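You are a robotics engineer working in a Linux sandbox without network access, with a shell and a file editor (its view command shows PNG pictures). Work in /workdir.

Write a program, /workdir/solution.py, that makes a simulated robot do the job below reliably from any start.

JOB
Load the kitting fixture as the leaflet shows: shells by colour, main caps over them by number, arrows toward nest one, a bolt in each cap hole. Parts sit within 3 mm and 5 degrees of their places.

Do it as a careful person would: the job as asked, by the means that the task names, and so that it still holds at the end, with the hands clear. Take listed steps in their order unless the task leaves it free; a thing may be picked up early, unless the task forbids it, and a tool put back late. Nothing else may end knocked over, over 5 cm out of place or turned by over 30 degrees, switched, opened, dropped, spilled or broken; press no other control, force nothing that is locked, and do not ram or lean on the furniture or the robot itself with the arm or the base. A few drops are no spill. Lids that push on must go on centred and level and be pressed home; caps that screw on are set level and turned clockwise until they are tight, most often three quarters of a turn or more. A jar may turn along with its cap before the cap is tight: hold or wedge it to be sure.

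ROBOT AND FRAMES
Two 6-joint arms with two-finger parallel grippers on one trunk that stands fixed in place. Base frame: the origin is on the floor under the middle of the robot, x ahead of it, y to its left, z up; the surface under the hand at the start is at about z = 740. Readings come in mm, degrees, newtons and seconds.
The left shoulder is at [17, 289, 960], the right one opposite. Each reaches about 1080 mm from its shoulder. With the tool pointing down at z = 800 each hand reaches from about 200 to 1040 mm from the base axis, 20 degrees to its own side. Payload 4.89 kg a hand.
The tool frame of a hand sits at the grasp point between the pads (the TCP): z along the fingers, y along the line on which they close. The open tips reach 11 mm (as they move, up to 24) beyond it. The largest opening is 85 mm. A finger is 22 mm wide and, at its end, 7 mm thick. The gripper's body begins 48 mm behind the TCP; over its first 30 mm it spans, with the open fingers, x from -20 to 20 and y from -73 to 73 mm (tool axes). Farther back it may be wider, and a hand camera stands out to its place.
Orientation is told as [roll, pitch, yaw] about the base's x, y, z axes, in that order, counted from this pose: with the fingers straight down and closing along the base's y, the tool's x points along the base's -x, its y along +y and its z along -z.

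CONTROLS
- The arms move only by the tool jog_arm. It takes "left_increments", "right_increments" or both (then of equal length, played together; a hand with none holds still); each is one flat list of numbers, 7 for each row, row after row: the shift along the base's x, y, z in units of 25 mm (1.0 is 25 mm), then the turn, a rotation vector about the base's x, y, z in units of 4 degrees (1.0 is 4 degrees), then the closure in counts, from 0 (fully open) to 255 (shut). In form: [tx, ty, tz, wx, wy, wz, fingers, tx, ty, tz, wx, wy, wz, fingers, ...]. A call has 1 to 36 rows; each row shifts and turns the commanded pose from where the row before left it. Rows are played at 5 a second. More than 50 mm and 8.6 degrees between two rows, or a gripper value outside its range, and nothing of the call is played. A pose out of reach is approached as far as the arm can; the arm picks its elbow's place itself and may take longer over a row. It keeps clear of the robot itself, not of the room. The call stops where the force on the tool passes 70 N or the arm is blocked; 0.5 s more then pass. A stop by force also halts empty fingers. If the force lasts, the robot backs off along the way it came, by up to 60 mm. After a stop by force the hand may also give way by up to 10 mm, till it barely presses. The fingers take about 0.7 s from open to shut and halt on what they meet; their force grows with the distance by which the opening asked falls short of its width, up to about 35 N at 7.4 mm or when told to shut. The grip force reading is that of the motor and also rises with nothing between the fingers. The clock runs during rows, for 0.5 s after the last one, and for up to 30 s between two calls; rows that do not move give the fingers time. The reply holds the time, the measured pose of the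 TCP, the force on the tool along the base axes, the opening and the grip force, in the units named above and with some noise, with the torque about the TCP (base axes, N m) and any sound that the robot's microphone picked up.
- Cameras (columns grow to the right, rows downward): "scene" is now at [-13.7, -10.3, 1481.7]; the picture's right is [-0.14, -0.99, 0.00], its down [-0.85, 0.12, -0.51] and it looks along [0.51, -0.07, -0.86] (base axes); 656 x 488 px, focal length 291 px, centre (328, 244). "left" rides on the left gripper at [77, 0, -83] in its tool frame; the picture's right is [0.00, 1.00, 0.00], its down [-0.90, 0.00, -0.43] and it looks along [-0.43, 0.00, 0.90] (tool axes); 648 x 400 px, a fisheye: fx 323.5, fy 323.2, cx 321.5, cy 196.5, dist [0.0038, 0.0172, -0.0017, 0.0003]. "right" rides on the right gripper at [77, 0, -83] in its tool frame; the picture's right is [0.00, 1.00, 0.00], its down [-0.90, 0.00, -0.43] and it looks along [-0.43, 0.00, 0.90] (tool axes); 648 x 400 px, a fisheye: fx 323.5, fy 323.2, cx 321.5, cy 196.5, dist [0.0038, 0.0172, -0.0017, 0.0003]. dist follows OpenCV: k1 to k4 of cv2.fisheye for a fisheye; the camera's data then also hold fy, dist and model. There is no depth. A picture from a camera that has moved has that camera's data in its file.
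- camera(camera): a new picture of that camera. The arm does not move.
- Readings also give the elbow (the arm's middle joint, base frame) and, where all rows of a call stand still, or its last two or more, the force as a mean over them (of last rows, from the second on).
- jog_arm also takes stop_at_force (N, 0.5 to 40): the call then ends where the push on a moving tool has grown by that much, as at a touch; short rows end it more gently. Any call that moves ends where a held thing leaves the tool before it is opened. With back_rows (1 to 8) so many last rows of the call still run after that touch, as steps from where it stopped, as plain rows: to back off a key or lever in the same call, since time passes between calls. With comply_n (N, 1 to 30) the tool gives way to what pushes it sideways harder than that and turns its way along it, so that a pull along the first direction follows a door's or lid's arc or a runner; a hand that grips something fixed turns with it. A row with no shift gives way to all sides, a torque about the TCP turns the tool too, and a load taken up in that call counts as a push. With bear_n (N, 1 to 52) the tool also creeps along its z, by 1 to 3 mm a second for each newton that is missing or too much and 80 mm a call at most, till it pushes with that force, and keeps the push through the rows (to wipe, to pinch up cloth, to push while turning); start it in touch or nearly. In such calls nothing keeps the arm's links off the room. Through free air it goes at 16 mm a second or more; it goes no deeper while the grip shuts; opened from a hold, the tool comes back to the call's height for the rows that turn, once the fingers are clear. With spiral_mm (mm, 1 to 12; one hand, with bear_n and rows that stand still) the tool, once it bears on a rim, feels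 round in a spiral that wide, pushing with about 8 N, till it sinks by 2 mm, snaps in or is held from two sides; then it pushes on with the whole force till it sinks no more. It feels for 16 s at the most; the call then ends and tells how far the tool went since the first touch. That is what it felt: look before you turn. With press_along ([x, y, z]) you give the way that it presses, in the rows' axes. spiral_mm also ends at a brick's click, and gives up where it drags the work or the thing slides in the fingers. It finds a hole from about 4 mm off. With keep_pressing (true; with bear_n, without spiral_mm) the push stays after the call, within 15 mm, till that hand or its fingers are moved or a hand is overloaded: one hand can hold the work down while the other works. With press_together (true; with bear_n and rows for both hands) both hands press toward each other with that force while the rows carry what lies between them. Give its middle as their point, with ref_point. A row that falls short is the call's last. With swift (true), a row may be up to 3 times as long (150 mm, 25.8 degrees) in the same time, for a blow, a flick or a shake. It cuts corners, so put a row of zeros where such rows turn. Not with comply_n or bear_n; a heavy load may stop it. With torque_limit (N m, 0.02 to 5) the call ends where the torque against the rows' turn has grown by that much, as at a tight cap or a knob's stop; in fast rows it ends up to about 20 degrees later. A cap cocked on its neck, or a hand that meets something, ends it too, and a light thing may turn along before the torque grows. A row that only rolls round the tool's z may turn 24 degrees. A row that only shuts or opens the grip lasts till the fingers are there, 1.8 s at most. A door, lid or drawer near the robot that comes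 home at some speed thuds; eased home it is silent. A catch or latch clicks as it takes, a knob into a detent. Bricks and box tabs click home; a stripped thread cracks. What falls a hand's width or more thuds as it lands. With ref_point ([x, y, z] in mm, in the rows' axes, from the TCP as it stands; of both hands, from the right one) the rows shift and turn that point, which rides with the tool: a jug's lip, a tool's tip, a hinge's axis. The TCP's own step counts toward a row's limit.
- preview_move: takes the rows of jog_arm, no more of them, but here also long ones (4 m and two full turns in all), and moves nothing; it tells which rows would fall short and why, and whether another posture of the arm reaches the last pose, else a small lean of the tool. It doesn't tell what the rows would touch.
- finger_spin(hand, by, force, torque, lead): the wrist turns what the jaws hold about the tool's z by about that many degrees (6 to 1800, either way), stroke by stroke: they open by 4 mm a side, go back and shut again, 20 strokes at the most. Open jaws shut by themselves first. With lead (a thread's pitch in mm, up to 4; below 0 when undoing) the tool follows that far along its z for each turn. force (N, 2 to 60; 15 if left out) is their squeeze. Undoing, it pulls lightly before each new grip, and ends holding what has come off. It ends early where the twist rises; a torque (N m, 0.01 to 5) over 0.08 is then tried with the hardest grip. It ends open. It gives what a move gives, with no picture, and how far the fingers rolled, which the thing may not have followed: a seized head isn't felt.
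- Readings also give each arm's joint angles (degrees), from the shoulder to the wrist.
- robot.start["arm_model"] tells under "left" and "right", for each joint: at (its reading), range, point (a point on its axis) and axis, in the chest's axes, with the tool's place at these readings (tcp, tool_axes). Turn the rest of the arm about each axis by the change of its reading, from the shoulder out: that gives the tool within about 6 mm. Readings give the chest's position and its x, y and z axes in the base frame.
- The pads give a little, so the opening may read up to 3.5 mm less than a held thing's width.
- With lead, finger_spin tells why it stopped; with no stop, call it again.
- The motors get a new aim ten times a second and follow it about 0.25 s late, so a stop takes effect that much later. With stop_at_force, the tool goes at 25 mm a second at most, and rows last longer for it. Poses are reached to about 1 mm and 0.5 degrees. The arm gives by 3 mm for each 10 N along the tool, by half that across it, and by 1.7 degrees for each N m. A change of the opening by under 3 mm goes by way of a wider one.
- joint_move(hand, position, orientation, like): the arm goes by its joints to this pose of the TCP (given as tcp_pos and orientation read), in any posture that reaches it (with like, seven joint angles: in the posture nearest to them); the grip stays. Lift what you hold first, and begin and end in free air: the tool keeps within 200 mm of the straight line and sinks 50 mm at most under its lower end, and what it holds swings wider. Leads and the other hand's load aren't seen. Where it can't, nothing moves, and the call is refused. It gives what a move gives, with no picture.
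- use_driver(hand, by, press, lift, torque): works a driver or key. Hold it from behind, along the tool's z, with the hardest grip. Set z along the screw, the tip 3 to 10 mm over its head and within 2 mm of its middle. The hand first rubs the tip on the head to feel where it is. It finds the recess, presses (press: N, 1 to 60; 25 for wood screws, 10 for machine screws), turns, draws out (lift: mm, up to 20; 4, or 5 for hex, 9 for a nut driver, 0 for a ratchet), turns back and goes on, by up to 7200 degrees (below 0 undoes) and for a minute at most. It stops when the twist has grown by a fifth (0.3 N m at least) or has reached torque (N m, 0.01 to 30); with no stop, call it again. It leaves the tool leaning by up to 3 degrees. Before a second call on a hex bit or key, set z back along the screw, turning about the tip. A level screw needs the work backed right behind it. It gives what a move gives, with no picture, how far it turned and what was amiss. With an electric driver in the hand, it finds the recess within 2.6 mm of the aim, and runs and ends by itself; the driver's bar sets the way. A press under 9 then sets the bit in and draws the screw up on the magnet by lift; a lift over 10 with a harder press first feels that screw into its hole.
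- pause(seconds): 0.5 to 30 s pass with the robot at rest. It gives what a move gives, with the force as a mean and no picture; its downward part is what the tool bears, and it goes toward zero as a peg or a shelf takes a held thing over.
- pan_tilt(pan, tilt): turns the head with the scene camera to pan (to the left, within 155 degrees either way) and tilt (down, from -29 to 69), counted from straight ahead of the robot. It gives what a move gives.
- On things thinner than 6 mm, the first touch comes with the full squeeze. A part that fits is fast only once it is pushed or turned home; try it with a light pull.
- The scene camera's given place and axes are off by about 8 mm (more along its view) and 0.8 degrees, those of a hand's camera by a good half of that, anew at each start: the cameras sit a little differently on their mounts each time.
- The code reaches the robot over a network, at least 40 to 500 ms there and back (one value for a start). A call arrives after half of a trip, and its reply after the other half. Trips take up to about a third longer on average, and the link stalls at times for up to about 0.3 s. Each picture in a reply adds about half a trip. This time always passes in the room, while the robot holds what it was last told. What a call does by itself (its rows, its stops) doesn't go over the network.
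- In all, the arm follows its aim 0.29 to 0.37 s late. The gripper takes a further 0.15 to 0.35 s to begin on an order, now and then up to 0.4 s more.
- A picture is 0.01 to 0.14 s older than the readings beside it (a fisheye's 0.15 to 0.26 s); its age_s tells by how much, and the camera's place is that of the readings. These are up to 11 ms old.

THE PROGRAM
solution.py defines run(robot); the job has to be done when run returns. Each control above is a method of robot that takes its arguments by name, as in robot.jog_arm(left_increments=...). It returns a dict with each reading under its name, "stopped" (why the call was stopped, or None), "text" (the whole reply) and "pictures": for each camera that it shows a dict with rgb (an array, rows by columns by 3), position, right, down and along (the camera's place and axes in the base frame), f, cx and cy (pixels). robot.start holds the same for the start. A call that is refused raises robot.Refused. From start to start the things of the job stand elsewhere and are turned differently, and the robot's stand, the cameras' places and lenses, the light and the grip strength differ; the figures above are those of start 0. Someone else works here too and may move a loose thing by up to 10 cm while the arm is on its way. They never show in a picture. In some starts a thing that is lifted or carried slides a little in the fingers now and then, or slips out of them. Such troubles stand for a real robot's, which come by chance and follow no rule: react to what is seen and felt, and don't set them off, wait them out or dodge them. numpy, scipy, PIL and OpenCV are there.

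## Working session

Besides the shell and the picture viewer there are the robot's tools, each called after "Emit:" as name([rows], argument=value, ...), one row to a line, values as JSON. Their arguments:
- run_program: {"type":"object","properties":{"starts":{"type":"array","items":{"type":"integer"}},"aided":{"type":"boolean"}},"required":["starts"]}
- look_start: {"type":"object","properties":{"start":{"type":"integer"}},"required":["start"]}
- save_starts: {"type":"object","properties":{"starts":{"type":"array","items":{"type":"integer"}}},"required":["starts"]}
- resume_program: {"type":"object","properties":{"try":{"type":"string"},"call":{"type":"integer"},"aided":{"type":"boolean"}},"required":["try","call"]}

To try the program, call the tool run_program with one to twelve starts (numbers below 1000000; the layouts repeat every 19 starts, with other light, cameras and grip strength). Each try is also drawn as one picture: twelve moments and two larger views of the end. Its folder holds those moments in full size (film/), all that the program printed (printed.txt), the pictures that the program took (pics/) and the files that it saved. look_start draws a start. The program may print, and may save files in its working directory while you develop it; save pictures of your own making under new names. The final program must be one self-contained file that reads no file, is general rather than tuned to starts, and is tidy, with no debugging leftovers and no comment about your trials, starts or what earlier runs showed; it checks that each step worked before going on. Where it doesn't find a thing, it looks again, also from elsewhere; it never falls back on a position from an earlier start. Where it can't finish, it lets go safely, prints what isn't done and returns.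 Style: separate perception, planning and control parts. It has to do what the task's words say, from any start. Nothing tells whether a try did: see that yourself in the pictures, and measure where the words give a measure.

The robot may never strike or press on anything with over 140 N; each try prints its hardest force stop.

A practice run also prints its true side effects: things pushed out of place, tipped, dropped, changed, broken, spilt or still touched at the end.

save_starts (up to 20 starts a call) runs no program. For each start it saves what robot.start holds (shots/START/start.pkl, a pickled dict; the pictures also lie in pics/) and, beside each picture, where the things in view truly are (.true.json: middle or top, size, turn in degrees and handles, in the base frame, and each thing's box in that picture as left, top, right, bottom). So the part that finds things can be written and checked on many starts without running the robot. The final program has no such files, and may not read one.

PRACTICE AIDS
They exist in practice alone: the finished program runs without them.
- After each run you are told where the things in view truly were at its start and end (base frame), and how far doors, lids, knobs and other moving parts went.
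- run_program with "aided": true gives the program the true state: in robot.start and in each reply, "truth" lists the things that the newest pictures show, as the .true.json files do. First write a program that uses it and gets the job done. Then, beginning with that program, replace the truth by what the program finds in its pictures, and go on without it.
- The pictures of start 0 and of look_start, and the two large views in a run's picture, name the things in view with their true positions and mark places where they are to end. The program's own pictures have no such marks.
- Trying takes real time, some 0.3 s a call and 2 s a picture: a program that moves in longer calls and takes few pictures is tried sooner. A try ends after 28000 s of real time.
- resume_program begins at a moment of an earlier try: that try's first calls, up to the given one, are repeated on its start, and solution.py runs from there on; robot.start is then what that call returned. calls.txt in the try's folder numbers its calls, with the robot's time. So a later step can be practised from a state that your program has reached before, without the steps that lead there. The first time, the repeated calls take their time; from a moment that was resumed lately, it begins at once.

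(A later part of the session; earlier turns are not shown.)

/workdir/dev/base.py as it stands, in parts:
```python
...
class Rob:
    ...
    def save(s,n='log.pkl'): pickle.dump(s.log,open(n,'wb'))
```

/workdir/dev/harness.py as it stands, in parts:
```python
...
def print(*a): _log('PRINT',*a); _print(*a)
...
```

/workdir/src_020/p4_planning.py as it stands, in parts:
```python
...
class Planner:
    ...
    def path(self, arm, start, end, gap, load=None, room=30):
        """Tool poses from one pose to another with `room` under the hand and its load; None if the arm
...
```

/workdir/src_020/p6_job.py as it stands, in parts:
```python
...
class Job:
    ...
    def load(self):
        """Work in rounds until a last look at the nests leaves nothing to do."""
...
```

```bash
cd /workdir; cat src/p3_recognition.py
```

```text
# ======================================================================================
# Perception: finding the things
# ======================================================================================


class Sighting:
    """A pose found for a shape. It covers `area` pixels; the other measures are shares: of the shape
    that is `shown`, of its pixels that suit its looks, of those that nothing else explains, and of
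    its edges that the pictures bear out."""

    def __init__(self, views, shape, pose):
        gain, suited, self.area, whole = evidence(views, shape, pose[None], 1500)[:, 0]
        self.shown = self.area / (whole + 1)
        self.pose, self.suits, self.adds = pose, suited / (self.area + 1), gain / (self.area + 1)
        edges = [edges_of(view, shape, pose, 3) for view in views]
        met = sum(e.weights @ ramp(np.abs(e.errors(pose)), 2, 1) for e in edges)
        self.traced = met / (1 + sum(e.lengths.sum() for e in edges))

    @property
    def merit(self):
        return self.area * (self.adds + 0.5 * (self.traced - 0.4))

    @property
    def weight(self):
        """How much speaks for this pose; a few pixels that fit well can do so by chance."""
        return np.sqrt(self.area) * (self.adds + 2 * (self.traced - 0.4))

    @property
    def clarity(self):
        return self.traced + 0.25 * self.adds

    @property
    def is_likely(self):
        return self.area > 100 and self.suits > min(0.6, 0.82 - self.traced / 2)

    @property
    def stands_out(self):
        return self.is_likely and self.adds > 0

    @property
    def is_good(self):
        return self.is_likely and self.adds > -0.15 and self.clarity > 0.44


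def prepare(views, world, without=None):
    for view in views:
        view.expect(world.things(without), world)


def find_standing(views, shape, xs, ys, yaws):
    """The best place on a grid for a thing that stands upright on the bench."""
    x, y, yaw = (grid.ravel() for grid in np.meshgrid(xs, ys, yaws))
    guesses = frame(np.c_[x, y, np.full(len(x), BENCH_Z)], turn(np.outer(yaw, Z)))
    return Sighting(views, shape, climb(views, shape, guesses, np.array([14, 14, 0, 0, 0, 6]), rounds=16)[0])


def find_station(view, world):
    """Put the fixture, the bolt rack and the leaflet of the head's picture in the world; False if one is not seen."""
    fixture = fixture_shape([TINTED] * 5)
    found = find_standing([view], fixture, range(300, 850, 20), range(-350, 351, 16), range(-30, 31, 10))
    world.fixed = {"fixture": (fixture, found.pose, None)}
    x, y = found.pose[:2, 3]
    searches = [("rack", rack_shape(), None, (-250, 200), 600, range(-90, 90, 15)),
                ("leaflet", leaflet_shape(), ANY, (90, 300), 250, range(-30, 31, 10))]
    for name, shape, look, (near, far), aside, yaws in searches:
        if found.stands_out:
            prepare([view], world)
            found = find_standing([view], shape, x + np.arange(near, far, 20), y + np.arange(-aside, aside, 20), yaws)
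            world.fixed[name] = (shape, refine([view], shape, found.pose, np.array([15, 15, 0, 0, 0, 5])), look)
    return found.stands_out


def refine_fixed(views, world, name):
    """Improve the pose of the rack or the leaflet from the hands' pictures."""
    shape, pose, look = world.fixed.pop(name)
    prepare(views, world)
    spread = np.array([10, 10, 0, 0, 0, 2])
    pose = refine(views, shape, climb(views, shape, pose[None], spread, rounds=14)[0], spread)
    world.fixed[name] = (shape, pose, look)


def find_bench(views, world):
    """The corners of the bench's outline, from where its colour shows."""
    places = Terrain.places()[::4, ::4]
    points = np.concatenate([places, np.full(places.shape[:2] + (1,), BENCH_Z)], -1)
    green = np.zeros(places.shape[:2], np.uint8)
    for view in views:
        cells, inside = view.cells(view.project(points))
        green |= inside & (view.suits[BENCH].take(cells) > 0.6)
    green = cv2.morphologyEx(green, cv2.MORPH_OPEN, np.ones((5, 5), np.uint8))
    _, regions, measures, _ = cv2.connectedComponentsWithStats(cv2.dilate(green, np.ones((5, 5), np.uint8)))
    seen = places[(green > 0) & (regions == 1 + measures[1:, cv2.CC_STAT_AREA].argmax())]
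    local = (seen - world.fixture[:2, 3]) @ world.fixture[:2, :2]
    (near, right), (far, left) = np.percentile(local, (0.3, 99.7), axis=0)
    return rectangle(near - 4, far + 4, right - 4, left + 4) @ world.fixture[:2, :2].T + world.fixture[:2, 3]


def calibrate(views, world):
    """Fit the fixture's pose and the cameras' mounts together to the colour patches.

    Returns the pose, and the share of the patches' edges that it fits within a pixel.
    """
    shape, pose, _ = world.fixed["fixture"]
    patches, cameras = patches_shape([TINTED] * 5), list(dict.fromkeys(view.camera for view in views))
    edges = []
    for view in views:
        view.expect([], world)
        view.explained[:] = 0.5
        seen = climb([view], shape, pose[None], np.array([12, 12, 4, 0, 0, 1.5]), rounds=14)[0]
        view.expect([(shape, seen, None)], world)
        edges.append(edges_of(view, patches, refine([view], patches, seen, np.array([5, 5, 5, 1, 1, 1])), 2))

    def adopt(values):
        for camera, own in zip(cameras, values[3:].reshape(-1, 9)):
            camera.mount, camera.shift = own[:6], own[6:]
        return pose @ frame((*values[:2], 0), turn(values[2] * Z))

    def errors_of(values):
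        fixture = adopt(values)
        return np.concatenate([e.errors(fixture) for e in edges])

    spread = np.r_[30, 30, 5, np.tile(np.repeat([5, 0.6, 0.6], 3), len(cameras))]
    values = np.zeros(len(spread))
    for tolerance in (40, 8, 2.5, 1):
        values = fit_edges(errors_of, values, spread, np.concatenate([e.weights for e in edges]), tolerance)
        if tolerance < 8:
            for view in views:
                view.expect([(shape, adopt(values), None)], world)
            edges = [edges_of(view, patches, adopt(values), 2) for view in views]
    return adopt(values), np.mean(np.abs(errors_of(values)) < 1)


def fields(views, pose, half_sizes, step):
    """Each good view of a flat field in the x-y plane of a pose, with the pixels that it covers."""
    xs, ys = (np.arange(-half, half + 0.01, step) for half in half_sizes)
    corners = apply(pose, np.c_[rectangle(xs[0], xs[-1], ys[0], ys[-1]), np.zeros(4)])
    for view in views:
        if unit(view.pose[:3, 3] - pose[:3, 3]) @ pose[:3, 2] > 0.45 and view.shows(corners).all():
            yield view, view.patch(pose, xs, ys), cv2.contourArea(view.project(corners).astype(np.float32))


def balance_on_labels(views, fixture):
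    """Set each camera's white by the fixture's number labels."""
    for camera in {view.camera for view in views}:
        own = [view for view in views if view.camera is camera]
        whites = [np.percentile(patch, 70, axis=(0, 1)) for place in LABEL_PLACES
                  for _, patch, _ in fields(own, fixture @ frame(place), (9, 11), 1)]
        cast = np.median(whites, axis=0)
        camera.white = camera.white * cast / cast.mean()
        for view in own:
            view.balance()


def read_colours(views, fixture):
    """The colour of each nest's patch; None for one that is not clear."""
    colours = []
    for place in PATCH_PLACES:
        point = apply(fixture, place)
        votes = [view.suits[:TINTED].reshape(TINTED, -1)[:, view.cells(view.project(point))[0]]
                 for view in views if view.shows(point)]
        share = np.mean(votes, axis=0) if votes else np.zeros(TINTED)
        colours.append(int(share.argmax()) if share.max() > 0.5 else None)
    return colours


def glyph(patch):
    """A label's digit at a standard place and size, as a vector of length one."""
    light = patch.mean(2)
    paper, dark = np.percentile(light, (75, 4))
    ink = np.clip((paper - light) / (paper - dark + 0.02) - 0.25, 0, 0.75)
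    moments = cv2.moments(ink)
    mass = moments["m00"] + 1e-6
    scale = np.sqrt(moments["mu02"] / mass) / 6 + 1e-3
    warp = np.array([[scale, 0, moments["m10"] / mass - 12 * scale], [0, scale, moments["m01"] / mass - 14 * scale]])
    digit = cv2.warpAffine(ink, warp, (25, 29), flags=cv2.INTER_LINEAR | cv2.WARP_INVERSE_MAP)
    digit = cv2.GaussianBlur(digit, (0, 0), 1.0).ravel()
    return unit(digit - digit.mean())


def read_digits(views, fixture):
    """The nests' numbers as the fixture's labels show them, to compare the caps' numbers with."""
    found = [list(fields(views, fixture @ frame(place), (9.5, 10), 0.4)) for place in LABEL_PLACES]
    return np.array([unit(sum(glyph(patch) * area for _, patch, area in seen)) for seen in found])


def read_cap(views, world, pose):
    """A cap's pose with the arrow the right way round, and how well each number fits its labels.

    Both ways round fit the body alike. Labels that no view shows give no score.
    """
    xs, ys = np.meshgrid(np.arange(-9, 9.1, 0.5), np.arange(-10, 10.1, 0.5), indexing="ij")
    outline = CAP_ARROW.astype(np.float32)
    arrow = np.array([cv2.pointPolygonTest(outline, point, False) > 0 for point in zip(xs.ravel(), ys.ravel())])
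    pointing = unit(arrow * 1.0 - arrow[::-1])
    seen = fields(views, pose @ frame(CROWN_TOP * Z), (9, 10), 0.5)
    if sum(area * ramp(colour_measures(patch)[2], 0.1, 0.3).ravel() @ pointing for _, patch, area in seen) < 0:
        pose = pose @ frame(axes=turn(180 * Z))
    scores, total = np.zeros(5), 0
    for label in CAP_LABELS:
        for _, patch, area in fields(views, pose @ label, (5.4, 5.6), 0.25):
            if area > 120:
                scores, total = scores + area * (world.digits @ glyph(patch)), total + area
    return pose, scores / max(total, 1)


def resting(shape, axes, level=BENCH_Z):
    """Poses with given axes whose lowest point lies at a level, above the origin."""
    lowest = (axes[..., 2, :] @ shape.corners.T).min(-1)
    return frame(np.multiply.outer(level - lowest, Z), axes)


def settled(part, pose):
    """A pose that is nearly one of lying flat on the bench, made exactly so. A bolt, which is the
    same all round, gets the spin that puts its y level."""
    if part.kind is BOLT:
        axis = pose[:3, 2]
        level = unit(np.cross(Z, axis)) if angle_to(axis, Z) > 8 else swing(Z, axis) @ Y
        return frame(pose[:3, 3], np.array([np.cross(level, axis), level, axis]).T)
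    for rest in part.kind.rests:
        up = pose[:3, :3] @ rest[2]
        flat = resting(part.shape, swing(up, Z) @ pose[:3, :3])
        shift = apply(pose, part.shape.middle) - apply(flat, part.shape.middle)
        if angle_to(up, Z) < 5 and abs(shift[2]) < 3:
            return shifted(flat, shift * (1, 1, 0))
    return pose


def guesses_from(views, part, rng, count, anyhow):
    """Poses that put some point of a part on a pixel of its look that nothing known explains.

    It stands upright on the bench, or with `anyhow` lies in any way on anything.
    """
    shape, guesses = part.shape, []
    look = {SHELL: part.label, CAP: GREY, BOLT: BLACK}[part.kind]
    attitudes = np.concatenate([*[part.kind.rests] * 4, turn(np.outer((0, 180), X))])
    for view in views:
        odd = np.float32(view.suits[look] - view.explained)
        if anyhow and part.kind is SHELL:
            odd = np.maximum(odd, 0.6 * (view.suits[METAL] - view.explained))
        rows, columns = np.nonzero(cv2.erode(odd, np.ones((2, 2), np.uint8)) > 0.25)
        if len(rows):
            chosen = rng.choice(len(rows), count, p=odd[rows, columns] ** 3 / np.sum(odd[rows, columns] ** 3))
            rests = attitudes[rng.integers(len(attitudes), size=count) * anyhow]
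            tipped = anyhow & (rng.random(count) < 0.6)
            axes = turn(np.outer(rng.uniform(0, 360, count), Z)) @ rests
            axes = turn(rng.normal(size=(count, 3)) * 25 * tipped[:, None]) @ axes
            level = BENCH_Z + anyhow * rng.choice([0, 0, PLATE_TOP, NEST_FLOOR, RACK_TOP, 60], count)
            poses = resting(shape, axes, level)
            own = shape.points if anyhow else shape.points[shape.looks == look]
            points = np.einsum("nij,nj->ni", axes, own[rng.integers(len(own), size=count)]) + poses[:, :3, 3]
            hits = view.at_height(view.camera.rays[rows[chosen], columns[chosen]], points[:, 2])
            guesses.append(shifted(poses, hits - points))
    return np.concatenate(guesses) if guesses else np.zeros((0, 4, 4))


def rims(views, shape, allowed):
    """The likeliest poses of a shell that lies on its side on the bench, within some cells of the
    terrain's grid. From above, little more shows of it than its rim, a bright half ring."""
    flat = resting(shape, turn(np.outer(range(0, 360, 10), Z)) @ turn(90 * X))
    places = Terrain.places()
    points = np.dstack([places, np.full(Terrain.SIZE, 2 * flat[0, 2, 3] - BENCH_Z)]).astype(np.float32)
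    bright, seen = np.zeros((2, *Terrain.SIZE), np.float32)
    for view in views:
        light = cv2.GaussianBlur((view.rgb * view.gains).mean(2), (0, 0), 0.7)
        ridges = ramp(cv2.morphologyEx(light, cv2.MORPH_TOPHAT, np.ones((9, 9), np.uint8)), 0.02, 0.12)
        shown = view.shows(points)
        bright += shown * ridges.take(view.cells(view.project(points))[0])
        seen += shown
    scores = []
    for pose in flat:
        kernel = np.zeros((37, 37), np.float32)
        for radius, weight in ((25.25, 1), (20, -0.5), (30.5, -0.5)):
            cells = np.rint(arc(radius, 0, 180, 100) @ pose[:2, [0, 2]].T / Terrain.CELL).astype(int) + 18
            np.add.at(kernel, tuple(cells.T), weight / 100)
        scores.append(cv2.filter2D(bright / (seen + 0.5), -1, kernel) * allowed)
    best, poses = np.max(scores, axis=0), []
    while len(poses) < 3 and best.max() > 0.2:
        cell = np.unravel_index(best.argmax(), best.shape)
        poses.append(shifted(flat[np.argmax([score[cell] for score in scores])], (*places[cell], 0)))
        best[np.linalg.norm(places - places[cell], axis=-1) < 20] = 0
    return poses


def find_upright(views, world, part):
    """The likeliest place of a part that stands upright on the bench, or None."""
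    prepare(views, world, part)
    guesses = guesses_from(views, part, np.random.default_rng(0), 1500, False)
    guesses = guesses[(world.from_edge(guesses[:, :3, 3]) > 0) & (world.ground.at(guesses[:, :3, 3]) < BENCH_Z + 1)]
    if not len(guesses):
        return None
    spread = np.array([5, 5, 0, 0, 0, 12])
    found = [Sighting(views, part.shape, pose) for pose in climb(views, part.shape, guesses, spread)]
    best = max(found, key=lambda sighting: sighting.stands_out * sighting.merit)
    best = Sighting(views, part.shape, refine(views, part.shape, best.pose, spread))
    return best if best.is_good else None


def find_fallen(views, world, part, near, within, hints=()):
    """The likeliest pose of a part that lies anyhow within a distance of a point, or None.

    The hints are poses that are worth a closer look.
    """
    prepare(views, world, part)
    shape, terrain = part.shape, world.terrain(part)
    points = shape.points[shape.probes(120)[0]]

    def plausibility(poses):
        placed = apply(poses, points)
        sunk = ramp(terrain.at(placed, -2) - placed[..., 2], 2, 8).mean(1)
        afloat = np.maximum((placed[..., 2] - terrain.at(placed, 4)).min(1) - 3, 0)
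        return np.exp(-6 * sunk) / (1 + (afloat / 6) ** 2)

    guesses = guesses_from(views, part, np.random.default_rng(len(views)), 12000, True)
    middles = apply(guesses, shape.middle[None])[:, 0]
    guesses = guesses[(np.linalg.norm((middles - near)[:, :2], axis=1) < within) & (world.from_edge(middles) > 0)]
    guesses = guesses[np.argsort(-plausibility(guesses), kind="stable")[:12000]]
    poses = np.zeros((0, 4, 4))
    if len(guesses):
        poses = climb(views, shape, guesses, np.array([6, 6, 5, 12, 12, 12]), None, 40, 14, 1.5, plausibility)
        poses = np.array([*poses, *hints])
        poses = climb(views, shape, poses, np.array([3, 3, 3, 12, 12, 12]), None, 4, 10, 1.5, plausibility)
    found = [Sighting(views, shape, refine(views, shape, pose, np.array([2, 2, 2, 4, 4, 4]))) for pose in poses]
    if part.kind is SHELL:
        allowed = (np.linalg.norm(Terrain.places() - near[:2], axis=-1) < within) & (world.inland > 0)
        found += [Sighting(views, shape, refine(views, shape, pose, np.array([2, 2, 0.3, 0.3, 0.3, 6])))
                  for pose in rims(views, shape, allowed & (terrain.heights < BENCH_Z + 1))]
    for seat in world.vacant(world.seats(part) + world.rack_holes() * (part.kind is BOLT), part):
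        if views and np.linalg.norm((seat[:3, 3] - near)[:2]) < within:
            found.append(Sighting(views, shape, refine(views, shape, seat, np.array([1, 1, 0.3, 1, 1, 1]))))
    # The inside of a shell is bare metal like much of the fixture, so its edges have to be clearer.
    found = [seen for seen in found if seen.is_good and (part.kind is not SHELL or seen.clarity > 0.53)]
    return max(found, key=lambda seen: seen.weight, default=None)


def track(views, world, part, pose, spread):
    """Find a part again near a pose."""
    prepare(views, world, part)
    spread = np.asarray(spread, float)
    near = climb(views, part.shape, pose[None], spread, rounds=7)[0]
    fits = [refine(views, part.shape, start, spread, expected=pose) for start in (near, pose)]
    return max((Sighting(views, part.shape, fit) for fit in fits), key=lambda seen: seen.clarity)


def pads_of(tool):
    """A pose between the pads, with its z along the line of sight of the hand's camera."""
    return tool @ frame(16 * Z, turn(-38 * Y))


def fit_in_hand(view, part, tool, pose):
    """Fit a held part's pose as far as the pads leave it free to move."""
    return refine([view], part.shape, pose, part.kind.play, pads_of(tool))


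def find_in_hand(view, world, part, tool, held):
    """How a part sits between the fingers, as a sighting in the base frame.

    One picture tells little of its distance, so that is kept unless the part has clearly slid.
    """
    prepare([view], world, part)
    shape, play, pads = part.shape, part.kind.play * (part.kind.play > 1), pads_of(tool)
    steady = Sighting([view], shape, refine([view], shape, tool @ held, part.kind.play * (1, 1, 0, 1, 1, 1), pads))
    slides = np.random.default_rng(0).normal(size=(12000, 6)) * 1.7 * play
    slides[::2, :3] += 9 * -Z @ pads[:3, :3] * (1, 0, 1)
    starts = climb([view], shape, varied(shape, tool @ held, slides, pads), play / 2, pads, 20, 12, by_edges=1.5)

    def merit(sighting):
        return sighting.adds * sighting.area / (steady.area + 1) + 0.5 * sighting.traced

    slid = [Sighting([view], shape, fit_in_hand(view, part, tool, start)) for start in starts]
    return max([steady, *(sighting for sighting in slid if sighting.traced > steady.traced + 0.15)], key=merit)
```

```bash
cd /workdir; python - <<'E'
import glob,re,json,os
calls=[l.split() for l in open('runs/020_start116/calls.txt') if l[0].isdigit()]
cams=[c for c in calls if c[3]=='camera']
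pics=sorted(glob.glob('runs/020_start116/pics/*.json'),key=lambda p:int(os.path.basename(p).split('_')[0]))
pics=[p for p in pics if not os.path.basename(p).startswith('000')]
print(len(cams),len(pics))
for c,p in zip(cams,pics):
    t=float(c[1])
    if 640<t<1300:
        j=json.load(open(p))
        print(c[0],t,os.path.basename(p),[round(x) for x in j['position']] if 'position' in j else j.keys())
E
```

```text
511 511
353 642.1 399_right.json [454, 44, 1021]
358 649.1 404_right.json [360, -329, 993]
362 656.8 408_right.json [361, -327, 927]
366 665.6 412_right.json [304, -98, 956]
369 670.2 415_right.json [454, -55, 1023]
375 681.3 422_right.json [454, -59, 954]
378 686.6 425_right.json [453, -58, 1023]
383 693.9 430_right.json [416, -328, 991]
386 699.7 433_right.json [415, -327, 926]
390 706.2 437_right.json [490, -276, 946]
393 711.1 441_right.json [452, -151, 1016]
397 719.5 445_right.json [454, -153, 953]
400 724.9 448_right.json [454, -154, 1022]
405 732.5 453_right.json [470, -329, 992]
411 742.6 459_right.json [471, -327, 926]
415 747.4 463_right.json [472, -325, 976]
418 751.9 467_right.json [452, -236, 1015]
421 758.4 470_right.json [454, -238, 954]
424 763.9 473_right.json [453, -238, 1022]
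429 771.6 478_right.json [277, -356, 992]
433 778.9 482_right.json [276, -358, 927]
437 788.3 486_right.json [280, 20, 932]
440 793.2 490_right.json [366, 129, 1017]
445 802.6 495_right.json [367, 129, 953]
448 807.8 498_right.json [367, 129, 1022]
453 816.3 503_right.json [335, -356, 995]
457 823.7 507_right.json [332, -358, 927]
461 832.2 512_right.json [280, -72, 933]
464 837.2 515_right.json [367, 45, 1015]
470 848.1 521_right.json [368, 46, 954]
473 853.6 524_right.json [367, 45, 1022]
478 862.0 529_right.json [389, -355, 993]
482 869.3 533_right.json [388, -357, 928]
486 877.2 538_right.json [279, -160, 932]
494 887.3 546_right.json [330, -69, 1094]
497 892.9 549_right.json [389, 89, 1044]
501 902.7 553_right.json [389, -225, 1043]
504 911.9 556_right.json [267, -60, 932]
507 918.0 559_right.json [370, 38, 922]
511 929.0 564_right.json [370, -160, 924]
516 940.0 569_right.json [349, -45, 944]
519 945.5 572_right.json [350, -40, 882]
523 950.9 576_right.json [347, -41, 992]
531 964.4 584_right.json [302, -4, 1095]
534 969.9 587_right.json [442, 92, 1043]
538 979.6 592_right.json [263, -166, 1042]
541 988.0 595_right.json [307, -4, 948]
544 993.7 598_right.json [387, -21, 962]
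548 1003.9 602_right.json [335, -144, 939]
551 1009.3 605_right.json [431, -93, 954]
555 1024.5 609_right.json [394, 109, 1008]
558 1029.5 612_right.json [520, 164, 998]
561 1039.5 616_right.json [316, -352, 1117]
564 1043.6 619_right.json [222, -100, 1115]
568 1055.2 623_left.json [414, 29, 1116]
571 1059.3 626_left.json [225, 158, 1117]
574 1063.3 629_left.json [233, 449, 1117]
577 1066.8 632_left.json [436, 498, 1115]
580 1082.4 635_left.json [429, -337, 974]
584 1095.7 640_left.json [539, -257, 987]
588 1110.4 644_left.json [499, 293, 1118]
591 1113.9 647_left.json [299, 241, 1116]
594 1117.9 650_left.json [290, -46, 1116]
597 1122.0 653_left.json [481, -179, 1116]
601 1133.2 657_right.json [288, -309, 1115]
604 1137.3 660_right.json [381, -558, 1117]
607 1145.4 663_right.json [377, -301, 1117]
610 1149.4 667_right.json [291, -50, 1117]
614 1160.5 671_left.json [478, 80, 1119]
617 1164.1 674_left.json [290, 206, 1115]
620 1168.2 677_left.json [300, 500, 1119]
623 1171.8 680_left.json [500, 548, 1115]
628 1201.8 685_left.json [450, -235, 1018]
632 1209.3 689_left.json [451, -234, 952]
636 1215.7 694_left.json [428, -303, 992]
639 1220.7 697_left.json [295, -366, 980]
642 1226.7 700_left.json [295, -366, 926]
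645 1231.9 703_left.json [295, -365, 996]
650 1245.6 708_left.json [367, -244, 1093]
653 1251.2 711_left.json [427, -88, 1043]
657 1261.1 715_left.json [429, -402, 1044]
660 1274.4 718_left.json [368, -246, 945]
663 1281.2 722_left.json [462, -211, 963]
667 1291.4 726_left.json [431, -342, 940]
```

```bash
cd /workdir; cat > dev/mont.py <<'E'
import sys,glob,os
from PIL import Image,ImageDraw
run=sys.argv[1]; out=sys.argv[2]; ids=sys.argv[3:]
ims=[]
for i in ids:
    p=glob.glob(f'runs/{run}/pics/{int(i):03d}_*.png')[0]
    im=Image.open(p).convert('RGB'); ImageDraw.Draw(im).text((5,5),os.path.basename(p),fill=(255,255,0)); ims.append(im)
c=3; r=(len(ims)+c-1)//c
M=Image.new('RGB',(648*c,400*r))
for k,im in enumerate(ims): M.paste(im,((k%c)*648,(k//c)*400))
M.save(out)
E
python dev/mont.py 020_start116 dev/m1.png 533 538 546 549 556 559 569 572 576 584 595 598; sed -n 480,530p runs/020_start116/calls.txt | tr '\n' ';'
```

```text
480 866.8 s jog_arm;481 869.2 s jog_arm;482 869.3 s camera;483 872.3 s jog_arm;484 872.6 s preview_move;485 877.1 s jog_arm;486 877.2 s camera;487 878.5 s preview_move;488 881.2 s jog_arm;489 883.4 s jog_arm;490 883.5 s preview_move;491 885.1 s jog_arm;492 885.4 s preview_move;493 887.2 s jog_arm;494 887.3 s camera;495 887.8 s preview_move;496 892.8 s jog_arm;497 892.9 s camera;498 893.3 s preview_move;499 901.4 s jog_arm;500 902.6 s jog_arm;501 902.7 s camera;502 906.6 s preview_move;503 911.8 s jog_arm;504 911.9 s camera;505 912.4 s preview_move;506 917.9 s jog_arm;507 918.0 s camera;508 918.4 s preview_move;509 926.5 s jog_arm;510 928.9 s jog_arm;511 929.0 s camera;512 936.1 s preview_move;513 936.2 s preview_move;514 936.4 s preview_move;515 939.8 s jog_arm;516 940.0 s camera;517 943.2 s jog_arm;518 945.4 s jog_arm;519 945.5 s camera;520 948.3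 s jog_arm;521 948.6 s preview_move;522 950.8 s jog_arm;523 950.9 s camera;524 951.9 s preview_move;525 955.4 s jog_arm;526 957.9 s jog_arm;527 958.0 s preview_move;528 959.8 s jog_arm;529 960.0 s preview_move;530 964.2 s jog_arm;
```

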